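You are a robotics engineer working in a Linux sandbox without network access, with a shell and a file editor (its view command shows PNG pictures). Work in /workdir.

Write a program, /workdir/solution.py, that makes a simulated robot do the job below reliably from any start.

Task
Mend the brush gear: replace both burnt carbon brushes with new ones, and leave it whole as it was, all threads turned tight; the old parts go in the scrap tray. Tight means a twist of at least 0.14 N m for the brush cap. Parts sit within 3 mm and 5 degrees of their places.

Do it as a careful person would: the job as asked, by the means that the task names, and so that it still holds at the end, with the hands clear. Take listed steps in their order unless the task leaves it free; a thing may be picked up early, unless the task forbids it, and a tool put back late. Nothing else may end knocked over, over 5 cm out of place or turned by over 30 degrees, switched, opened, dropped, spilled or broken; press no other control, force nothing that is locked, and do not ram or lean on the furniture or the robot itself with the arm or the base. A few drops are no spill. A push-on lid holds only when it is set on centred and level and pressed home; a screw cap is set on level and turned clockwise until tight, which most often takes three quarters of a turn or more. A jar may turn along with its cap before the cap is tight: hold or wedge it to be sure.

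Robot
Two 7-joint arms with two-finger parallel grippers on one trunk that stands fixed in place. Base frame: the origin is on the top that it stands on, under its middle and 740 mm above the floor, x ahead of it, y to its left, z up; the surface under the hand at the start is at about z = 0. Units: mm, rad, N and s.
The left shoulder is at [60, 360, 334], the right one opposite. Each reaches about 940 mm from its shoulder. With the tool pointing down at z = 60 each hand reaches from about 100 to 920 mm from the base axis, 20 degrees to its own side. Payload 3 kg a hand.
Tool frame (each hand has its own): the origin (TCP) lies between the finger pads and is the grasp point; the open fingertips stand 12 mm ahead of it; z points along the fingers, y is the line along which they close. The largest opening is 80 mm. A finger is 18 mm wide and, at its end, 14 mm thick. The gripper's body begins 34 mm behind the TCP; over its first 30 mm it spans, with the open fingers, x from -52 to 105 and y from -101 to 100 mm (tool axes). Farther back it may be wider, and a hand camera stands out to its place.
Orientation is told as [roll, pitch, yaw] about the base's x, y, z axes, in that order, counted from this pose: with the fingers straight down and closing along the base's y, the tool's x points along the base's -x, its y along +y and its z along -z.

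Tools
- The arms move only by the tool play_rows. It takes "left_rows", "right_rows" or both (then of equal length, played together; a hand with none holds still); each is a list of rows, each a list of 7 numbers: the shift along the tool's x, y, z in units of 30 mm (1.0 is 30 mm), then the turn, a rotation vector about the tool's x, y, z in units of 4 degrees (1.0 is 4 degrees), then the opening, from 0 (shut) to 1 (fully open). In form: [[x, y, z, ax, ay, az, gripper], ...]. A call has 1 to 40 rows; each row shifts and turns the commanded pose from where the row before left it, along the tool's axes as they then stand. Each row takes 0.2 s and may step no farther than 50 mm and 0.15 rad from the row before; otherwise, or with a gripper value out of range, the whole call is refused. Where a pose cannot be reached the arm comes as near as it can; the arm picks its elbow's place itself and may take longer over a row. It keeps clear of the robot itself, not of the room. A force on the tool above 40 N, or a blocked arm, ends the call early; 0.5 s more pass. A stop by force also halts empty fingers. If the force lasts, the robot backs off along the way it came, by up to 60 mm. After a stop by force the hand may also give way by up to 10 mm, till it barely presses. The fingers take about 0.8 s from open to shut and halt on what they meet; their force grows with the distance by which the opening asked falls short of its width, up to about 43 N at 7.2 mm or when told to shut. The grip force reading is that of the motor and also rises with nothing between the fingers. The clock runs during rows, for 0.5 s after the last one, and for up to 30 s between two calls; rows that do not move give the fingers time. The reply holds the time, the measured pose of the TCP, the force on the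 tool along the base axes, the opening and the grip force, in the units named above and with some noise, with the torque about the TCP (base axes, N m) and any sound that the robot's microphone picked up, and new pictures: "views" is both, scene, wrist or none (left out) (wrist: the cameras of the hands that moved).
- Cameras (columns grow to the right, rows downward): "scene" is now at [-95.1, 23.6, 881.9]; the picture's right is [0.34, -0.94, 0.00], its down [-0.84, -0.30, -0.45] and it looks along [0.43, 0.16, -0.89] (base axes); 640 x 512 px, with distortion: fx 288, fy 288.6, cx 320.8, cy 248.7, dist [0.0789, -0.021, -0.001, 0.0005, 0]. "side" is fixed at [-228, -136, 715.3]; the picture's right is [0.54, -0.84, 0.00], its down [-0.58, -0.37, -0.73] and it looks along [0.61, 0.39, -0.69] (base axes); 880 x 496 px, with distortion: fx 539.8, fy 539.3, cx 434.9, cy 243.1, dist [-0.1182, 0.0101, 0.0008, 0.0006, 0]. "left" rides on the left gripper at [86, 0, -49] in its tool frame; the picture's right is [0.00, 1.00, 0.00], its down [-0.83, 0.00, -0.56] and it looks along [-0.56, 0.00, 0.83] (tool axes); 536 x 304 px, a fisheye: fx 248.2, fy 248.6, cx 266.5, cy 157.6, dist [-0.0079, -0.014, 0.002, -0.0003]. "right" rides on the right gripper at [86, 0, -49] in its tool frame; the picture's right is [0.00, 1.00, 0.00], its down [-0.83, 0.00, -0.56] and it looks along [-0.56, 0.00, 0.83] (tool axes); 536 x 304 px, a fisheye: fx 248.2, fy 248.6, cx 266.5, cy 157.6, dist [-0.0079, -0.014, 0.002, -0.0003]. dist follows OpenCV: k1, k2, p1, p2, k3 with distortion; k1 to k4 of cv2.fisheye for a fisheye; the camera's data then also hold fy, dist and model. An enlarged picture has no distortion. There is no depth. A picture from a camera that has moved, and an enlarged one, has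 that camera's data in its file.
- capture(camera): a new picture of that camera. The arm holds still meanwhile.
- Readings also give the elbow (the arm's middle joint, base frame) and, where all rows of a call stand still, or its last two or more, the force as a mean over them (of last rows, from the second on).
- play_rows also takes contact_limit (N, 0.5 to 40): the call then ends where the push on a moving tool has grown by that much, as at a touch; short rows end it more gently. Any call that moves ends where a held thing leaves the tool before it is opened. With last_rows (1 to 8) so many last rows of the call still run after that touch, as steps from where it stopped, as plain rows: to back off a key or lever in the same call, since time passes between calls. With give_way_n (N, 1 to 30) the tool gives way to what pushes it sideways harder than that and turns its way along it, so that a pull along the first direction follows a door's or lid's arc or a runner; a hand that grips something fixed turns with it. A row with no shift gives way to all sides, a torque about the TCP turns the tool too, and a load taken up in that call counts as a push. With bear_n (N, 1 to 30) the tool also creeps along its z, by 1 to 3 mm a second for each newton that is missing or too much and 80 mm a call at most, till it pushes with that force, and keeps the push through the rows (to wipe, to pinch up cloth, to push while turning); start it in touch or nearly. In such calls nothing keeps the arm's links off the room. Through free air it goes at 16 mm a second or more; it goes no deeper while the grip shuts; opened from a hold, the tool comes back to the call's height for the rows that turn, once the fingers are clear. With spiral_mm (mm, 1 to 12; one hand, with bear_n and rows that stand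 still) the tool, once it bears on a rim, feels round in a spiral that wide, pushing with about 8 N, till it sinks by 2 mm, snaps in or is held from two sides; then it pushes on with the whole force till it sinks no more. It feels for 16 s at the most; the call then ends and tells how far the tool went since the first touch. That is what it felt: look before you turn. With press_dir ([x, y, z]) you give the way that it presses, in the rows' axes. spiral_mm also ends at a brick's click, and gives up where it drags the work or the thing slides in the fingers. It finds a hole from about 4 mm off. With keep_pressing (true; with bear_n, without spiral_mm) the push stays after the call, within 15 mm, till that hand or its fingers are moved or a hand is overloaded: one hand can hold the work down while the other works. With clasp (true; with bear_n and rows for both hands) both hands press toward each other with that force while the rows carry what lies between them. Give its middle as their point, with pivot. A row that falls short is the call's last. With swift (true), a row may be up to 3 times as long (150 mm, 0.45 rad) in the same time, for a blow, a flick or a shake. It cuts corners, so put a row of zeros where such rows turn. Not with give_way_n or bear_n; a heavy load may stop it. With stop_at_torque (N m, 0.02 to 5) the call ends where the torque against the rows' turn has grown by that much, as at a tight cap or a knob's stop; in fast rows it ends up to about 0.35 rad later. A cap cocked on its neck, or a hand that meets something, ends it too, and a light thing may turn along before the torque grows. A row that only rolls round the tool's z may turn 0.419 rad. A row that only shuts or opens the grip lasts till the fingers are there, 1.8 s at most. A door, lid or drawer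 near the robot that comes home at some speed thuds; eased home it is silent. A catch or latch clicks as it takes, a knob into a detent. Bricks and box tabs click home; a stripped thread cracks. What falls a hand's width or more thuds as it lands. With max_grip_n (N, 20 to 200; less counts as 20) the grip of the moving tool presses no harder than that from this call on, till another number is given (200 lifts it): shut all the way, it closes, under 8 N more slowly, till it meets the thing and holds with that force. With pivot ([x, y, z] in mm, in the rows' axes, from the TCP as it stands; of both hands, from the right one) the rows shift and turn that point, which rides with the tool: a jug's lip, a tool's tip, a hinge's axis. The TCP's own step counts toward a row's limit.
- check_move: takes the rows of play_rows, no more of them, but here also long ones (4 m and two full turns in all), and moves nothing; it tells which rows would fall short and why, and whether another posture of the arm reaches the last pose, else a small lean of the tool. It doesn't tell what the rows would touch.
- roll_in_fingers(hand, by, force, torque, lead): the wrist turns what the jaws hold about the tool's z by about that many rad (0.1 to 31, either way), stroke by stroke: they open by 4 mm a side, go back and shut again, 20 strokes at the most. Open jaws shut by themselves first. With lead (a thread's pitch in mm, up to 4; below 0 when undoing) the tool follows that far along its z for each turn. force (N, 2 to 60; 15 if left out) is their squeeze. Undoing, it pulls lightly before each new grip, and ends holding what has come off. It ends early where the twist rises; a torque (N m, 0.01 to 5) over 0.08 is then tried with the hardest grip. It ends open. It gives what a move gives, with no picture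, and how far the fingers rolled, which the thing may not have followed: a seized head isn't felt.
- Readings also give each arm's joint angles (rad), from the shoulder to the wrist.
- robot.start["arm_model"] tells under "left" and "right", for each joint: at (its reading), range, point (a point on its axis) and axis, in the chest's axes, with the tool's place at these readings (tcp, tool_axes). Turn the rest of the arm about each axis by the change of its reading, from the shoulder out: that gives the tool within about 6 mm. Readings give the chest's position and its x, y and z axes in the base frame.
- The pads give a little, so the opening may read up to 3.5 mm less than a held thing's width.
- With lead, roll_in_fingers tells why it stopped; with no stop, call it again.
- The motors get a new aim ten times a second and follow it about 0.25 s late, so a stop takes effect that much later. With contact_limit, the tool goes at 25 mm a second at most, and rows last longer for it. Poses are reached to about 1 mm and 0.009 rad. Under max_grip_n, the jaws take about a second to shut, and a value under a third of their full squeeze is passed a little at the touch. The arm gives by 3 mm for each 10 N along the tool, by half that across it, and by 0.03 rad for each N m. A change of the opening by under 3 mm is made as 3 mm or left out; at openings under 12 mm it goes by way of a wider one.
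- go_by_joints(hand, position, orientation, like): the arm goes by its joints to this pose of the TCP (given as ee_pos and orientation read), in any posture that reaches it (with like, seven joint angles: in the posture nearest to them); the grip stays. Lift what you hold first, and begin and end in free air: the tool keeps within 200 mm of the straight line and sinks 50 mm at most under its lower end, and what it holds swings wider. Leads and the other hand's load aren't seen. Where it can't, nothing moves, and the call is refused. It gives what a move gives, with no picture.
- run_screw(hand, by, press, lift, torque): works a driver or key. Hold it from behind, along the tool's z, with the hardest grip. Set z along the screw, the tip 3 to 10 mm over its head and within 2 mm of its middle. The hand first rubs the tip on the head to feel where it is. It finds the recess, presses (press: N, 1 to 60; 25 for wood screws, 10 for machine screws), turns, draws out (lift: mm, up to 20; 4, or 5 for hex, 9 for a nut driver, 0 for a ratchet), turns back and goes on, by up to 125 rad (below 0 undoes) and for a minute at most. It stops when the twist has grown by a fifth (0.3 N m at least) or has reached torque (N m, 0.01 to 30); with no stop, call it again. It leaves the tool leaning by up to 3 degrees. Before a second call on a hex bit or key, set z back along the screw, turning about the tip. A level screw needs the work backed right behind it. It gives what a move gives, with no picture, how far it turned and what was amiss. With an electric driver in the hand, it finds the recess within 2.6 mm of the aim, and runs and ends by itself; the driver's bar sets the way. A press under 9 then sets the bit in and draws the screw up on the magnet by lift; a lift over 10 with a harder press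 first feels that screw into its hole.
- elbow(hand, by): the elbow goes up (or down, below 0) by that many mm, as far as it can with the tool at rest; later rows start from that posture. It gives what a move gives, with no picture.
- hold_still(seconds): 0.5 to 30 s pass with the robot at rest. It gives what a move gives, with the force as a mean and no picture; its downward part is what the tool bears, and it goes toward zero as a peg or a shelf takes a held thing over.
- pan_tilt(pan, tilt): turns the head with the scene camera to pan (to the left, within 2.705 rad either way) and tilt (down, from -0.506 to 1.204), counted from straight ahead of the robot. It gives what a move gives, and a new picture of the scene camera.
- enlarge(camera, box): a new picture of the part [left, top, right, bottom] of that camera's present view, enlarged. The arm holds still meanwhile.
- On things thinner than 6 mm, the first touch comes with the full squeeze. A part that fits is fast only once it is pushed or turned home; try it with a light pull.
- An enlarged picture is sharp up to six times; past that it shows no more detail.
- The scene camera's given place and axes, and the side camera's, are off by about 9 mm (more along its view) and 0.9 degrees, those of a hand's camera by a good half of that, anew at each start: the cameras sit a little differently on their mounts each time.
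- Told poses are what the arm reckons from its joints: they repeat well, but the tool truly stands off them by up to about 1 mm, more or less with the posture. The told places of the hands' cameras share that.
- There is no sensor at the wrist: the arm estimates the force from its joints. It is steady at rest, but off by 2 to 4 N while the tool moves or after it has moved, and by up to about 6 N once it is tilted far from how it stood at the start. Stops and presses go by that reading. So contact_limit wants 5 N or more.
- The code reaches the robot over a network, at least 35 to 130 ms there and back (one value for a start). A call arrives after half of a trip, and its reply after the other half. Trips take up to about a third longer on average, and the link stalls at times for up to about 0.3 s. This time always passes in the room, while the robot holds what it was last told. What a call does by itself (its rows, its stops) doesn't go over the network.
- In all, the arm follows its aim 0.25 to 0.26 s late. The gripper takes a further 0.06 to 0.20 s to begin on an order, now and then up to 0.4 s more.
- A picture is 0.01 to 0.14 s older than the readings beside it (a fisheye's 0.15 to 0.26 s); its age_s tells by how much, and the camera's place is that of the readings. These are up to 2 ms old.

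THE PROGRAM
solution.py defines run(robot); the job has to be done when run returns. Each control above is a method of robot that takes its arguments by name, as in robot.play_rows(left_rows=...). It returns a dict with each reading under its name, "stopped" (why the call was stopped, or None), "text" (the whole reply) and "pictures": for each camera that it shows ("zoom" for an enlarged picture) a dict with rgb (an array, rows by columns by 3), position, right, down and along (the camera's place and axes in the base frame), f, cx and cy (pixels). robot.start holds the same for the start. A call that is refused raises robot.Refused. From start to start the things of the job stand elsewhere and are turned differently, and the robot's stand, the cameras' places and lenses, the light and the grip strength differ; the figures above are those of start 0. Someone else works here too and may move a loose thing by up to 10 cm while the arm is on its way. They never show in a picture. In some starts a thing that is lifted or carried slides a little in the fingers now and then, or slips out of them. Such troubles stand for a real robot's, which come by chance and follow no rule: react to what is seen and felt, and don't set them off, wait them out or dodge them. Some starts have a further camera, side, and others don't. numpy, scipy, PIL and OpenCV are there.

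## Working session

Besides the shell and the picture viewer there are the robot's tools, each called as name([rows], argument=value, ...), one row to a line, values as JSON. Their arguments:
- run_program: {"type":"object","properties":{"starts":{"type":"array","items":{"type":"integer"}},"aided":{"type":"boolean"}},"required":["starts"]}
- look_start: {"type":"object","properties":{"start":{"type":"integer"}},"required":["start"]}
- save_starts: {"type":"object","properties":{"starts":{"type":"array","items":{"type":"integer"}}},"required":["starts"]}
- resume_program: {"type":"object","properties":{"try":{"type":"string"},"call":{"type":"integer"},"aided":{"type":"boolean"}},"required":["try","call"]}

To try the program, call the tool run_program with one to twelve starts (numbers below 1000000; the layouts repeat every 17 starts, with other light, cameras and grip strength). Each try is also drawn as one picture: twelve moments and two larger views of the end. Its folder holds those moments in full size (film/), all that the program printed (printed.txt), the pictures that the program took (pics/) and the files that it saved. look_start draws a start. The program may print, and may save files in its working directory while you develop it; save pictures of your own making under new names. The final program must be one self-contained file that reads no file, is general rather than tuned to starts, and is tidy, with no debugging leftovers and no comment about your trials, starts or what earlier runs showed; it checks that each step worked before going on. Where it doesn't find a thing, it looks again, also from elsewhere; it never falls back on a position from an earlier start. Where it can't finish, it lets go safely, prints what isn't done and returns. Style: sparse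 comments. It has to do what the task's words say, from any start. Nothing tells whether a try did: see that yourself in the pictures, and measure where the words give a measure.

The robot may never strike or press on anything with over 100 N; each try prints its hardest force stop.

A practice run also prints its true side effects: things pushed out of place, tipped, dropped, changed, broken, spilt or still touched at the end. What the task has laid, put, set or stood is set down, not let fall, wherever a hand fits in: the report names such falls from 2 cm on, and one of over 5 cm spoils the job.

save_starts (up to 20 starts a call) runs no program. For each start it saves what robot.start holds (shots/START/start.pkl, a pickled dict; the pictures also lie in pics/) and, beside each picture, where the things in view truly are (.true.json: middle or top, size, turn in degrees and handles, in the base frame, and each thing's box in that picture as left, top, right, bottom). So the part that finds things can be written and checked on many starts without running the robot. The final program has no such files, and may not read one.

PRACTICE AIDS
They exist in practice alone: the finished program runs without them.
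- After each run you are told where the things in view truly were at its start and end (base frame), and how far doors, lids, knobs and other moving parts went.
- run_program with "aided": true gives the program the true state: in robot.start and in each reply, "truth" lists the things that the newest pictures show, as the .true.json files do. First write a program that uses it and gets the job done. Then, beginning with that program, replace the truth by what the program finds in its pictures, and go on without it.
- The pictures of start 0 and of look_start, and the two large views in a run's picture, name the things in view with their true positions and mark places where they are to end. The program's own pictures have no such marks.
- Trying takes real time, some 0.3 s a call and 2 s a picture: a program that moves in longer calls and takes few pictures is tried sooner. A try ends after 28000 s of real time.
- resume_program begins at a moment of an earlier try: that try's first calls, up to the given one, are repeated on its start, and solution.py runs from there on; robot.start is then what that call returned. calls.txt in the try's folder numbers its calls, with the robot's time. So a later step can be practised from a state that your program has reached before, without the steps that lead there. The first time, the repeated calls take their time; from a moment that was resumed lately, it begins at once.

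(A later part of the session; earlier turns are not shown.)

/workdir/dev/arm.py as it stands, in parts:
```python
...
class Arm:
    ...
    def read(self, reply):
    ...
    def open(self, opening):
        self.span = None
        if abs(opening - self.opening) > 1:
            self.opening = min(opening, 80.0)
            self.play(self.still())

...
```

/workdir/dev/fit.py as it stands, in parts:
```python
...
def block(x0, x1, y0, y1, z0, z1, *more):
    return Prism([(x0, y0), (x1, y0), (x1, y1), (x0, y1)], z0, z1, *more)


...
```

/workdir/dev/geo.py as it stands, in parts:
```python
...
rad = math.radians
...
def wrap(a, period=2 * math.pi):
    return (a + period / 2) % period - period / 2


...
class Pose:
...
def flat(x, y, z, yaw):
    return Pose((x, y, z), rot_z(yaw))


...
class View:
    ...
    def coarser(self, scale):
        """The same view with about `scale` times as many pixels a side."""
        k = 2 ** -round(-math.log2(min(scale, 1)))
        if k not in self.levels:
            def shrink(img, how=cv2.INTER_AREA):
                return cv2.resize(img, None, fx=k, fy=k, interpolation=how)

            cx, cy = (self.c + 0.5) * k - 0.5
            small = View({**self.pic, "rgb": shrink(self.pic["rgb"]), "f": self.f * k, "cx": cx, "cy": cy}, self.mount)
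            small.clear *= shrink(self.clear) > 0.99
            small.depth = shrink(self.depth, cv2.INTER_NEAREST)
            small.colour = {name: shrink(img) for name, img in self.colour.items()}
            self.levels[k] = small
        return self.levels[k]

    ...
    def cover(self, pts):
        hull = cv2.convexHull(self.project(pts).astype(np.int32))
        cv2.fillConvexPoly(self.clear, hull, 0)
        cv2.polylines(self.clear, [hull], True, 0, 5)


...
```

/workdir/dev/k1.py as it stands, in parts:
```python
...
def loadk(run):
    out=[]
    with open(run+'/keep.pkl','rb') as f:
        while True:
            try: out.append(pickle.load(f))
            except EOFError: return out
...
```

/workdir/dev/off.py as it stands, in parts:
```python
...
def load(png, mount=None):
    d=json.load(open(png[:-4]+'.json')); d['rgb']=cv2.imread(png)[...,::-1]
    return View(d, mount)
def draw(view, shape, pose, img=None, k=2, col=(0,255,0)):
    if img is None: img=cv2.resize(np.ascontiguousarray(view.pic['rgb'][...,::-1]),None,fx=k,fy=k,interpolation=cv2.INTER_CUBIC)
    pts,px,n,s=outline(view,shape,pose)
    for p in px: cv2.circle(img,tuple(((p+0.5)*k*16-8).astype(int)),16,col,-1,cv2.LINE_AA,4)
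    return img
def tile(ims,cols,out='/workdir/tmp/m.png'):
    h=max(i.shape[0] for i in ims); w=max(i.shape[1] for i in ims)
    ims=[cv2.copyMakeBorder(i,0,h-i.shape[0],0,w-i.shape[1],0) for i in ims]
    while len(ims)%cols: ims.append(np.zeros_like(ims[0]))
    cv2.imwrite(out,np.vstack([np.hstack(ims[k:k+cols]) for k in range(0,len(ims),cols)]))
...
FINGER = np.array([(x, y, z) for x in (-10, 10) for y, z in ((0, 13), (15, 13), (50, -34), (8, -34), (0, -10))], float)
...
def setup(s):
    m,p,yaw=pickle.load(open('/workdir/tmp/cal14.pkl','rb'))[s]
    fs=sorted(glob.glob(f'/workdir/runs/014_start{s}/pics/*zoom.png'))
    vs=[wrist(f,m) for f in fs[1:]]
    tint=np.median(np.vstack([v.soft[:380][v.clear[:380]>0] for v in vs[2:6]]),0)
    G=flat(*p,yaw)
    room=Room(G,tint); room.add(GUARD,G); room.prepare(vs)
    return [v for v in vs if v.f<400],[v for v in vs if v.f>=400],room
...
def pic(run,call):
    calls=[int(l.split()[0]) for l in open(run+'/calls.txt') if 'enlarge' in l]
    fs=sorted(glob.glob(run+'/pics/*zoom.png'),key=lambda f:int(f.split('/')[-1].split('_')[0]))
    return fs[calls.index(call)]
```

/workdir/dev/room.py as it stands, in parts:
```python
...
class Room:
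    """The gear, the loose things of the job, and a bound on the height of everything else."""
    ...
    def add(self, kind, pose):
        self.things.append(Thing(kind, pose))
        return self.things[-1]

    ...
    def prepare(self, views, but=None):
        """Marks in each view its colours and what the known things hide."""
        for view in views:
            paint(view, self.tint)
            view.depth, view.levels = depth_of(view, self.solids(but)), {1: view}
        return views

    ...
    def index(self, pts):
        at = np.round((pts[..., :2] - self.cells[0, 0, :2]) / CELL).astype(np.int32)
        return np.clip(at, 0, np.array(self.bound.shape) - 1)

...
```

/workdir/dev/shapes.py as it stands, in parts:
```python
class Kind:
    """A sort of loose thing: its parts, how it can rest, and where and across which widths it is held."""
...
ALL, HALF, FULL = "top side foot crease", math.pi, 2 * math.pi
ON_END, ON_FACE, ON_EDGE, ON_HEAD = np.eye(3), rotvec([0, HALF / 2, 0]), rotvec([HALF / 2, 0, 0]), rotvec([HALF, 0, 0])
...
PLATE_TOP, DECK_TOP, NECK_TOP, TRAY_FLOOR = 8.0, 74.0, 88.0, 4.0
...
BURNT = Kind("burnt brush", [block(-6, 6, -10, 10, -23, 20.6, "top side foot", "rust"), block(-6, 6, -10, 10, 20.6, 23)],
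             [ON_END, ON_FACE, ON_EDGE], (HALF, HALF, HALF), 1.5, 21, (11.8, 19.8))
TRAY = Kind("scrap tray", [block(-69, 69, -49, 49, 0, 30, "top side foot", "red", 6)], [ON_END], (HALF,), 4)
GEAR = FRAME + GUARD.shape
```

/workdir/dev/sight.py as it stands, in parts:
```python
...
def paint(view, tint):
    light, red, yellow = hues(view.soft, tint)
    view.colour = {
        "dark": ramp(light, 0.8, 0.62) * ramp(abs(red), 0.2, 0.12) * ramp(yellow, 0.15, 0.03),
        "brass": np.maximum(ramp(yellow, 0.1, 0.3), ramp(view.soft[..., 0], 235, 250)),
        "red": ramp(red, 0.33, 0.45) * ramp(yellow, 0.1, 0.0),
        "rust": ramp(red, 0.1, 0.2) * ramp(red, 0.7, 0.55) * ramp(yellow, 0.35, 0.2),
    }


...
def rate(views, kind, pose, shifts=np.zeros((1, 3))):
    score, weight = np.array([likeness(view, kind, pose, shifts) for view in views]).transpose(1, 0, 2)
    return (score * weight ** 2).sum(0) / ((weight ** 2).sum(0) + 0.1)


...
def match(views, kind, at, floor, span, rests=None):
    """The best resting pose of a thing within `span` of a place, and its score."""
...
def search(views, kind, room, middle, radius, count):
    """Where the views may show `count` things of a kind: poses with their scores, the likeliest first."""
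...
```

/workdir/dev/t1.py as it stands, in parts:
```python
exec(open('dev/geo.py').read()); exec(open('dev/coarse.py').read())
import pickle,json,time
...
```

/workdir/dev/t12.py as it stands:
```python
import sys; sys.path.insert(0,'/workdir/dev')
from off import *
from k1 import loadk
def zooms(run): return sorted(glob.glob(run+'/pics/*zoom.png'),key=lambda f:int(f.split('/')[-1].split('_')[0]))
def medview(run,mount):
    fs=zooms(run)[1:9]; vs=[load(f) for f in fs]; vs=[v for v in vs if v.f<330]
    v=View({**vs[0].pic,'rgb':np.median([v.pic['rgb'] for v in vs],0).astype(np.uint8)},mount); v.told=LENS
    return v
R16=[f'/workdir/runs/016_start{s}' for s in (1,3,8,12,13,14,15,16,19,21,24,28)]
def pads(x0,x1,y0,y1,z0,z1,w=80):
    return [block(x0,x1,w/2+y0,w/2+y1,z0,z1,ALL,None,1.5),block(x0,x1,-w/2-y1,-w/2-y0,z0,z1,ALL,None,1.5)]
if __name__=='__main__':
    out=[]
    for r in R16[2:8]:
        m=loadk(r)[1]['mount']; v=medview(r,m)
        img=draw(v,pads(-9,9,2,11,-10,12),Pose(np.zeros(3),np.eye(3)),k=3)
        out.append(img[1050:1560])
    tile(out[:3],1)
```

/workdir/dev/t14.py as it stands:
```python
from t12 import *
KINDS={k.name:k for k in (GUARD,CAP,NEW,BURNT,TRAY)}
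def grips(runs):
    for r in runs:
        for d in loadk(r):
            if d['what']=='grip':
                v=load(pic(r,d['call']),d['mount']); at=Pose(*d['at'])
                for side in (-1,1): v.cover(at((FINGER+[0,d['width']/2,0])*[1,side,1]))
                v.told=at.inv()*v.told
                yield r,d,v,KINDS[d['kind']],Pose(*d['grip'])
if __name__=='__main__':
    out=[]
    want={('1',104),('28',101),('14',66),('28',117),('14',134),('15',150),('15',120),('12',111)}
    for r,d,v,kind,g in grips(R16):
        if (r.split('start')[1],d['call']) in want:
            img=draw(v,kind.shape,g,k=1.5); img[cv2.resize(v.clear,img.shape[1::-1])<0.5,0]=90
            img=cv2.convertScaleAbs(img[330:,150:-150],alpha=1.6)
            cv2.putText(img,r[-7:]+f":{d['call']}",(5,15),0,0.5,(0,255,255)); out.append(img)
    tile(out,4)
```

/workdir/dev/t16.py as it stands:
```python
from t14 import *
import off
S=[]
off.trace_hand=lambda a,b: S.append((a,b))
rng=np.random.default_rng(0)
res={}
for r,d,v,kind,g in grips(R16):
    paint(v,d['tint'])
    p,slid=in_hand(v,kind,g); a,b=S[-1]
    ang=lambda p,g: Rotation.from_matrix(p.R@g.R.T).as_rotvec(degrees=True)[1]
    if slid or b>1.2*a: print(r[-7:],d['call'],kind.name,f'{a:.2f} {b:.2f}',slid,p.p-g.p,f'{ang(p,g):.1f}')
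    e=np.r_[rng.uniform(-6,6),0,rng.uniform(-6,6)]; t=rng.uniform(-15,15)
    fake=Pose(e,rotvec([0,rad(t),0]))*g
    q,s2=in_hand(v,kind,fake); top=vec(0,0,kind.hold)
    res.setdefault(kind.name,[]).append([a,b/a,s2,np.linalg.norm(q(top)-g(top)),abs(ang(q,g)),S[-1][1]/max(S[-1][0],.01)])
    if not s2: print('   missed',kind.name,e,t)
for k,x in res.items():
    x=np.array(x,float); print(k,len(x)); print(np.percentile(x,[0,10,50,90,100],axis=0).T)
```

```bash
cd /workdir && python - <<'E'
p='dev/geo.py'; s=open(p).read()
s=s.replace("            small.clear *= shrink(self.clear) > 0.99\n","            small.told = self.told\n            small.clear *= shrink(self.clear) > 0.99\n")
open(p,'w').write(s)
E
cd dev && time python t16.py 2>&1 | tail -60
```

```text
_start8 66 brush cap 0.38 0.48 False [-0.38  0.05 -1.1 ] 0.0
   missed brush cap [-1.71  0.    0.86] -5.343918267721735
   missed burnt brush [ 1.13  0.   -1.95] -3.2514299841551626
   missed burnt brush [ 4.68  0.   -3.27] 3.6956143405812725
   missed new brush [-4.99  0.    3.99] 8.6129492246605
   missed brush cap [ 0.96  0.   -2.42] 5.15984633869078
   missed burnt brush [-3.61  0.    5.31] -4.046694952655143
   missed burnt brush [-4.73  0.    1.55] 12.814636592036024
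start13 96 brush cap 0.28 0.36 False [0.52 0.21 0.18] -0.0
   missed brush cap [-0.03  0.    0.35] 8.573571021414224
   missed burnt brush [-1.02  0.    2.81] 6.334286339692497
start13 201 brush cap 0.38 0.46 False [0.21 0.14 0.77] -0.0
   missed brush cap [-5.51  0.    2.78] 3.431197408469899
   missed brush cap [-5.66  0.    2.63] -14.52024811429284
   missed burnt brush [-5.21  0.    4.1 ] -12.999299736986957
   missed brush cap [-2.54  0.    1.03] 1.6227150651980367
   missed burnt brush [3.72 0.   0.73] -6.3473635670636845
   missed burnt brush [-1.05  0.    3.82] 3.7951938725926055
start16 128 burnt brush 0.50 0.61 False [0.18 0.36 0.38] 0.0
   missed burnt brush [ 1.83  0.   -2.71] 6.079562119793589
   missed burnt brush [4.58 0.   0.13] -4.6711280711302425
   missed burnt brush [ 5.94  0.   -2.21] -9.518628632203127
start19 211 brush cap 0.34 0.44 False [-0.35 -0.11 -0.12] 0.0
   missed guard [-1.25  0.    4.92] 1.8420230265066877
   missed burnt brush [5.74 0.   1.08] -5.40955091152005
   missed burnt brush [-3.75  0.    2.07] -9.14677804629585
   missed new brush [-5.13  0.   -0.  ] 7.322924378479449
   missed brush cap [ 1.61  0.   -0.04] -10.093697514105592
start24 122 burnt brush 0.18 0.23 False [-0.01 -0.28 -0.13] -0.0
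   missed burnt brush [ 2.08  0.   -2.18] 6.3263958979783474
   missed burnt brush [-0.48  0.    0.09] 8.689971973796112
   missed new brush [-4.89  0.    0.95] -9.082951581123943
guard 15
[[ 0.41  0.49  0.69  0.8   0.82]
 [ 1.    1.    1.    1.09  1.26]
 [ 0.    0.4   1.    1.    1.  ]
 [ 0.36  1.03  1.87  5.47  8.65]
 [ 0.06  0.23  0.88  1.44  1.84]
 [ 1.11  1.32  2.77 10.68 14.33]]
brush cap 32
[[ 0.07  0.33  0.39  0.45  0.47]
 [ 1.    1.    1.06  1.25  6.64]
 [ 0.    0.    1.    1.    1.  ]
 [ 0.08  1.15  2.33  6.45  9.93]
 [ 0.17  1.09  5.17 18.01 23.27]
 [ 1.08  1.11  1.8   4.03  6.9 ]]
burnt brush 23
[[ 0.18  0.27  0.51  0.59  0.69]
 [ 1.    1.01  1.04  1.21  1.24]
 [ 0.    0.    0.    1.    1.  ]
 [ 0.79  1.87  4.47  7.01 14.69]
 [ 0.43  3.33  6.33 12.96 16.49]
 [ 1.06  1.09  1.29  1.65  2.75]]
new brush 15
[[ 0.61  0.63  0.68  0.73  0.76]
 [ 1.    1.01  1.03  1.05  1.07]
 [ 0.    0.    1.    1.    1.  ]
 [ 0.34  1.86  4.94  7.17  9.08]
 [ 0.34  1.09  2.02  8.9  10.94]
 [ 1.28  1.29  1.84  2.3   4.64]]
real	0m25.105s
user	0m24.690s
sys	0m0.580s
```

```bash
cd /workdir && cat > dev/t17.py <<'E'
from t14 import *
import off
def room_at(d):
    room=Room(Pose(*d['gear']),d['tint'])
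    for n,p in d['things']: room.add(KINDS[n],p and Pose(*p))
    return room
def glances(runs,name):
    for r in runs:
        for d in loadk(r):
            if d['what']=='glance' and d['kind']==name:
                v=load(pic(r,d['call']),d['mount']); at=Pose(*d['at'])
                for side in (-1,1): v.cover(at((FINGER+[0,d['width']/2,0])*[1,side,1]))
                if name=='scrap tray' and d['grip']: v.cover(at(Pose(*d['grip'])(BURNT.corners)))
                yield r,d,v
def walls(a,b,t,e):
    return [block(-a,a,b-t,b,0,30,e,None,6),block(-a,a,-b,t-b,0,30,e,None,6),block(a-t,a,-b,b,0,30,e,None,6),block(-a,t-a,-b,b,0,30,e,None,6)]
M={'solid':TRAY.shape,
 'w1':[block(-66,66,-46,46,0,4,"top crease","red",6)]+walls(69,49,3,"top foot"),
 'w2':[block(-66,66,-46,46,0,4,"top crease","red",6)]+walls(70,50,3,"top foot"),
 'w3':[block(-67,67,-47,47,0,4,"top crease","red",6)]+walls(70,50,3,"top foot crease"),
}
if __name__=='__main__':
    G=list(glances(R16,'scrap tray')); out=[]
    for name,shape in M.items():
        kind=Kind('scrap tray',shape,[ON_END],(HALF,),4); E=[]
        for i,(r,d,v) in enumerate(G):
            room=room_at(d); tray=[t for t in room.things if t.kind is TRAY][0]; room.prepare([v],tray)
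            tr=[t for t in d['truth'] if t['name']=='scrap tray'][0]; T=flat(*tr['centre'][:2],0,rad(tr['yaw']))
            p,sc=match([v],kind,T.p+[3,-3,0],0,16)
            E.append([np.linalg.norm(p.p-T.p),abs(math.degrees(wrap(p.yaw-T.yaw,HALF))),sc,rate([v],kind,T)[0]])
            if name=='w3' and i%6==0: out.append(draw(v,shape,T,k=0.9))
        print(name); print(np.percentile(E,[0,10,50,90,100],axis=0).T)
    tile(out,5)
E
cd dev && time python t17.py 2>&1 | tail -60
```

```text
solid
[[ 0.52  0.95  4.44 10.3  24.63]
 [ 0.    0.11  0.37  3.27  5.34]
 [ 0.24  0.39  0.46  0.64  0.69]
 [ 0.18  0.28  0.4   0.51  0.57]]
w1
[[ 0.6   0.84  2.01  4.   21.18]
 [ 0.02  0.05  0.44  1.33  1.8 ]
 [ 0.19  0.35  0.49  0.56  0.6 ]
 [ 0.2   0.31  0.4   0.52  0.57]]
w2
[[ 0.43  1.11  3.66  6.61 20.64]
 [ 0.04  0.06  0.32  2.95  4.64]
 [ 0.18  0.31  0.45  0.52  0.56]
 [ 0.19  0.25  0.34  0.48  0.54]]
w3
[[ 0.63  1.27  2.71  4.31 20.57]
 [ 0.06  0.13  0.52  1.88  3.05]
 [ 0.22  0.33  0.46  0.52  0.58]
 [ 0.19  0.3   0.41  0.53  0.55]]
real	0m21.046s
user	0m20.699s
sys	0m0.496s
```

View /workdir/tmp/m.png

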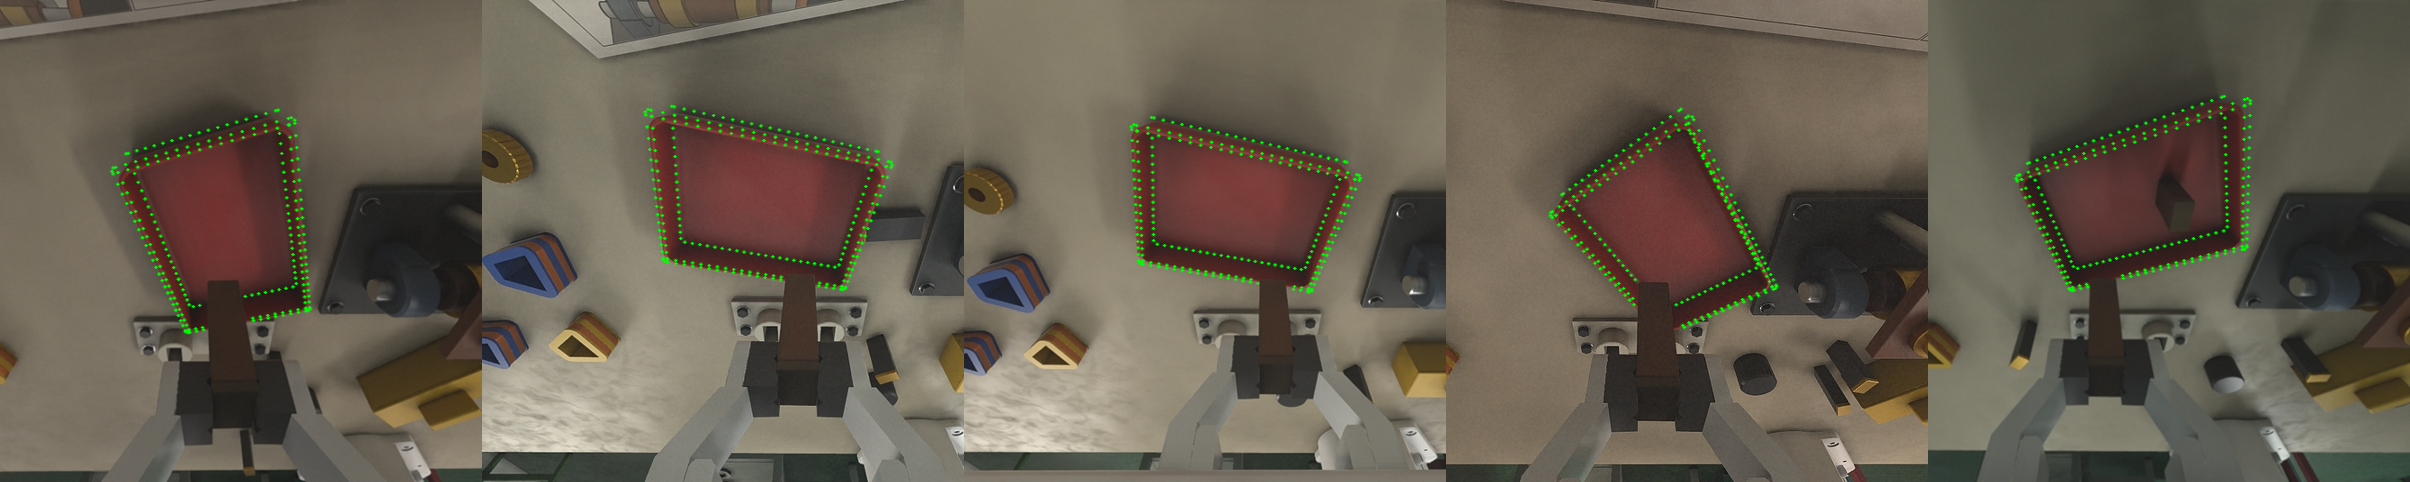

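```bash
cd /workdir && cat > dev/t18.py <<'E'
from t17 import *
def rim(a,b,t,z0,e):
    return [block(-a+6,a-6,b-t,b,z0,30,e,None,6),block(-a+6,a-6,-b,t-b,z0,30,e,None,6),block(a-t,a,-b+6,b-6,z0,30,e,None,6),block(-a,t-a,-b+6,b-6,z0,30,e,None,6)]
M={
 'a':[block(-65,65,-45,45,0,4,"top crease","red",6)]+rim(70,50,3,27,"top"),
 'b':[block(-65,65,-45,45,0,4,"","red",6)]+rim(70,50,3,27,"top"),
 'c':[block(-66,66,-46,46,0,4,"top crease foot","red",6)]+rim(69,49,3,4,"top"),
 'd':[block(-66,66,-46,46,0,4,"foot","red",6)]+rim(69,49,2,4,"top"),
}
M['b'][0].marks=M['a'][0].marks[:2]
G=list(glances(R16,'scrap tray')); out=[]
for name,shape in M.items():
    kind=Kind('scrap tray',shape,[ON_END],(HALF,),4); E=[]
    for i,(r,d,v) in enumerate(G):
        room=room_at(d); tray=[t for t in room.things if t.kind is TRAY][0]; room.prepare([v],tray)
        tr=[t for t in d['truth'] if t['name']=='scrap tray'][0]; T=flat(*tr['centre'][:2],0,rad(tr['yaw']))
        p,sc=match([v],kind,T.p+[3,-3,0],0,16)
        E.append([np.linalg.norm(p.p-T.p),abs(math.degrees(wrap(p.yaw-T.yaw,HALF))),sc,rate([v],kind,T)[0]])
        if E[-1][0]>8 and len(out)<4: out.append(draw(v,shape,p,k=0.9)); print(r,d['call'],E[-1])
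    print(name); print(np.percentile(E,[0,10,50,90,100],axis=0).T)
if out: tile(out,4)
E
cd dev && time python t18.py 2>&1 | tail -40
```

```text
a
[[0.46 0.89 2.4  3.83 4.98]
 [0.02 0.07 0.35 0.99 1.63]
 [0.27 0.38 0.47 0.58 0.62]
 [0.15 0.31 0.39 0.53 0.62]]
/workdir/runs/016_start24 135 [np.float64(25.812471143521755), 0.7028872463836765, np.float64(0.4756691310436411), np.float64(0.4246029277173818)]
b
[[ 0.4   0.89  1.99  3.57 25.81]
 [ 0.01  0.1   0.52  1.61  3.98]
 [ 0.16  0.35  0.57  0.66  0.73]
 [ 0.17  0.39  0.45  0.65  0.75]]
/workdir/runs/016_start24 107 [np.float64(20.983978231449246), 2.2062161373698506, np.float64(0.22960496241587433), np.float64(0.224179217499661)]
/workdir/runs/016_start24 119 [np.float64(20.517595698796924), 0.8159118836661168, np.float64(0.26087659511441763), np.float64(0.23500900117069243)]
c
[[ 0.22  0.81  2.28  3.69 20.98]
 [ 0.01  0.05  0.4   1.22  2.21]
 [ 0.23  0.42  0.56  0.64  0.66]
 [ 0.22  0.28  0.41  0.54  0.64]]
/workdir/runs/016_start24 107 [np.float64(20.710150625504674), 0.6820398907572937, np.float64(0.2988949327427523), np.float64(0.2666247489183203)]
d
[[ 0.32  0.82  1.73  3.12 20.71]
 [ 0.05  0.1   0.35  0.99  4.09]
 [ 0.3   0.52  0.69  0.76  0.77]
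 [ 0.27  0.44  0.53  0.68  0.73]]
real	0m17.857s
user	0m17.689s
sys	0m0.360s
```

View /workdir/tmp/m.png

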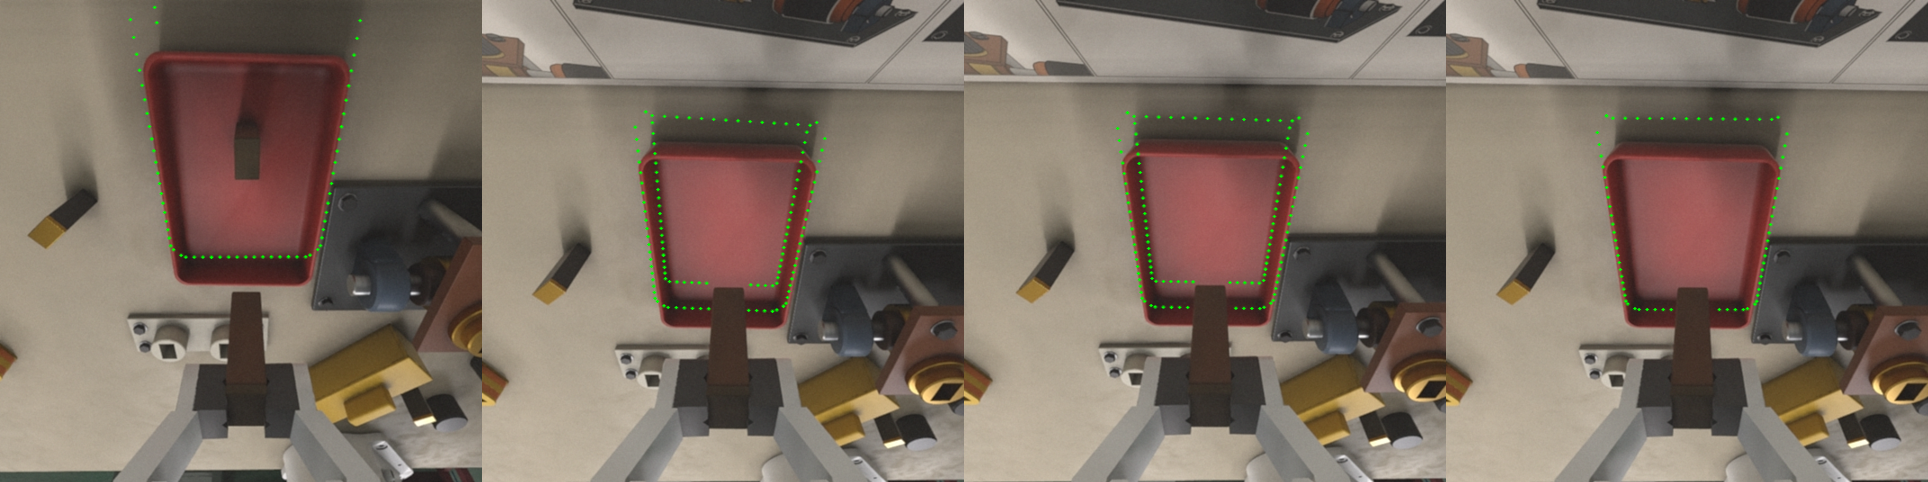

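```bash
cd /workdir && sed -i 's/"red": ramp(red, 0.33, 0.45) \* ramp(yellow, 0.1, 0.0),/"red": ramp(red, 0.18, 0.3) * ramp(yellow, 0.1, 0.0),/' dev/sight.py && python - <<'E'
p='/workdir/dev/shapes.py'; s=open(p).read()
s=s.replace('''TRAY = Kind("scrap tray", [block(-69, 69, -49, 49, 0, 30, "top side foot", "red", 6)], [ON_END], (HALF,), 4)
''','''WALLS = [(-64, 64, 47, 49), (-64, 64, -49, -47), (67, 69, -44, 44), (-69, -67, -44, 44)]
TRAY = Kind("scrap tray", [block(-66, 66, -46, 46, 0, TRAY_FLOOR, "foot", "red", 6)]
            + [block(*wall, TRAY_FLOOR, 30, "top", None, 6) for wall in WALLS], [ON_END], (HALF,), 4)
''')
open(p,'w').write(s)
E
cat > dev/t19.py <<'E'
from t17 import *
G=list(glances(R16,'scrap tray')); E=[]
for i,(r,d,v) in enumerate(G):
    room=room_at(d); tray=[t for t in room.things if t.kind is TRAY][0]; room.prepare([v],tray)
    tr=[t for t in d['truth'] if t['name']=='scrap tray'][0]; T=flat(*tr['centre'][:2],0,rad(tr['yaw']))
    p,sc=match([v],TRAY,T.p+[3,-3,0],0,16)
    p2,sc2=match([v],TRAY,T.p+[50,-30,0],0,16)
    E.append([np.linalg.norm(p.p-T.p),abs(math.degrees(wrap(p.yaw-T.yaw,HALF))),sc,rate([v],TRAY,T)[0],sc2])
print(np.percentile(E,[0,10,50,90,100],axis=0).T)
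for s in S14:
    wide,_,room=setup(s)
    tr=[t for t in json.load(open(glob.glob(f'/workdir/shots/{s%17}/pics/*scene.true.json')[0])) if t['name']=='scrap tray']
    print(s,[(p.p[:2].round(),round(math.degrees(p.yaw)),round(sc,2)) for p,sc in search(wide,TRAY,room,room.gear([120,60,0]),400,1)],tr and (tr[0]['centre'][:2],tr[0]['yaw']))
E
cd dev && time python t19.py 2>&1 | sed 's/array//g; s/np.float64//g' | tail -40
```

```text
[[0.83 0.96 1.56 2.66 3.02]
 [0.01 0.07 0.18 0.68 1.32]
 [0.6  0.71 0.76 0.78 0.78]
 [0.5  0.54 0.6  0.74 0.76]
 [0.07 0.09 0.13 0.37 0.42]]
Traceback (most recent call last):
  File "/workdir/dev/t19.py", line 12, in <module>
    tr=[t for t in json.load(open(glob.glob(f'/workdir/shots/{s%17}/pics/*scene.true.json')[0])) if t['name']=='scrap tray']
                                                                                                    ~^^^^^^^^
TypeError: string indices must be integers, not 'str'
real	0m8.940s
user	0m8.639s
sys	0m0.484s
```

```bash
cd /workdir && python - <<'E'
p='/workdir/dev/t19.py'; s=open(p).read()
s=s.replace("[0])) if t['name']","[0]))['things'] if t['name']")
s=s[:s.index('G=list')]+s[s.index('for s in S14'):]
open(p,'w').write(s)
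E
cd dev && time python t19.py 2>&1 | sed 's/array//g; s/np.float64//g' | tail -40; cd ..; grep -A3 -B6 'heard: snap' runs/016_start13/log.txt | cut -c1-260; grep -h SITS runs/016_start*/log.txt | grep guard
```

```text
35 [(([487., 224.]), 150, (0.71))] ([487.0, 224.0], -30.0)
36 [(([513., 262.]), 54, (0.76))] ([512.0, 263.0], 54.0)
37 [(([368., 123.]), 135, (0.77))] ([369.0, 123.0], 135.0)
41 [(([458., 145.]), 134, (0.73))] ([458.0, 144.0], 134.0)
42 [(([503., 215.]), 89, (0.77))] ([503.0, 215.0], -91.0)
44 [(([457., 218.]), 44, (0.72))] ([459.0, 222.0], -135.0)
45 [(([492., 188.]), 63, (0.76))] ([492.0, 188.0], -117.0)
46 [(([484., 215.]), 34, (0.76))] ([484.0, 214.0], -146.0)
47 [(([463., 208.]), 34, (0.71))] ([462.0, 209.0], -146.0)
48 [(([492., 241.]), 52, (0.78))] ([495.0, 240.0], -128.0)
49 [(([490., 196.]), 33, (0.67))] ([490.0, 194.0], -147.0)
50 [(([485., 164.]), 51, (0.8))] ([487.0, 162.0], -129.0)
  t402.4 n2 p[191.3 160.4  54.8] y224.9 p0.0 w13.4 f[-1.5  0.7  0.9] tz0.01 {'max_grip_n': 200}
  t403.4 n2 p[191.2 160.6  66.8] y224.9 p0.0 w13.4 f[-0.8  0.3 -0.8] tz-0.44 
  t406.4 n11 p[290.7  65.8 182.9] y224.9 p-0.1 w13.4 f[-1.8 -0.3 -0.8] tz-0.15 
GRIP 280 guard [ -0.2  -0.  128.8] -> [-0.1 -0.   0.6] 0.0 0.96 or [ 0.1 -0.   0.9] 0.2 0.96 [290.3  65.4  53.5] yaw45.1 z[ -0.  -0. 100.] TRUE [289.0, 65.0, 158.0] yaw-135.0 tilt0
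  t407.7 n2 p[291.3  65.1 169.6] y224.9 p-0.1 w13.4 f[-1.6 -1.   0.2] tz-0.09 
  t409.7 n7 p[290.9  65.5 140.2] y224.9 p-0.1 w13.4 f[-0.6 -1.2  1. ] tz0.02 {'contact_limit': 8}
  t412.7 n12 p[291.4  65.  128.7] y224.9 p-0.1 w13.4 f[ -3.6 -12.4  28.8] tz0.3 {'bear_n': 28} heard: snap
  t414.1 n1 p[291.4  65.  128.7] y224.9 p-0.1 w31.4 f[-0.1  0.  -0.2] tz0.03 
  t415.5 n4 p[290.5  65.3 190. ] y224.9 p-0.1 w31.4 f[-2.  -1.1  0. ] tz0.04 
SITS 286 guard [-0.1 -0.6 -0.5] 0.89 TRUE [290.0, 64.0, 104.0] yaw-135.0 tilt0
SITS 286 guard [-0.1 -0.6 -0.5] 0.89 TRUE [290.0, 64.0, 104.0] yaw-135.0 tilt0
SITS 305 guard [-0.2  0.2  1.1] 0.92 TRUE [325.0, 99.0, 104.0] yaw-135.0 tilt0
SITS 275 guard [ 0.1 -0.5 -0.5] 1.00 TRUE [325.0, 99.0, 104.0] yaw-135.0 tilt0
real	0m28.602s
user	0m26.118s
sys	0m2.535s
```

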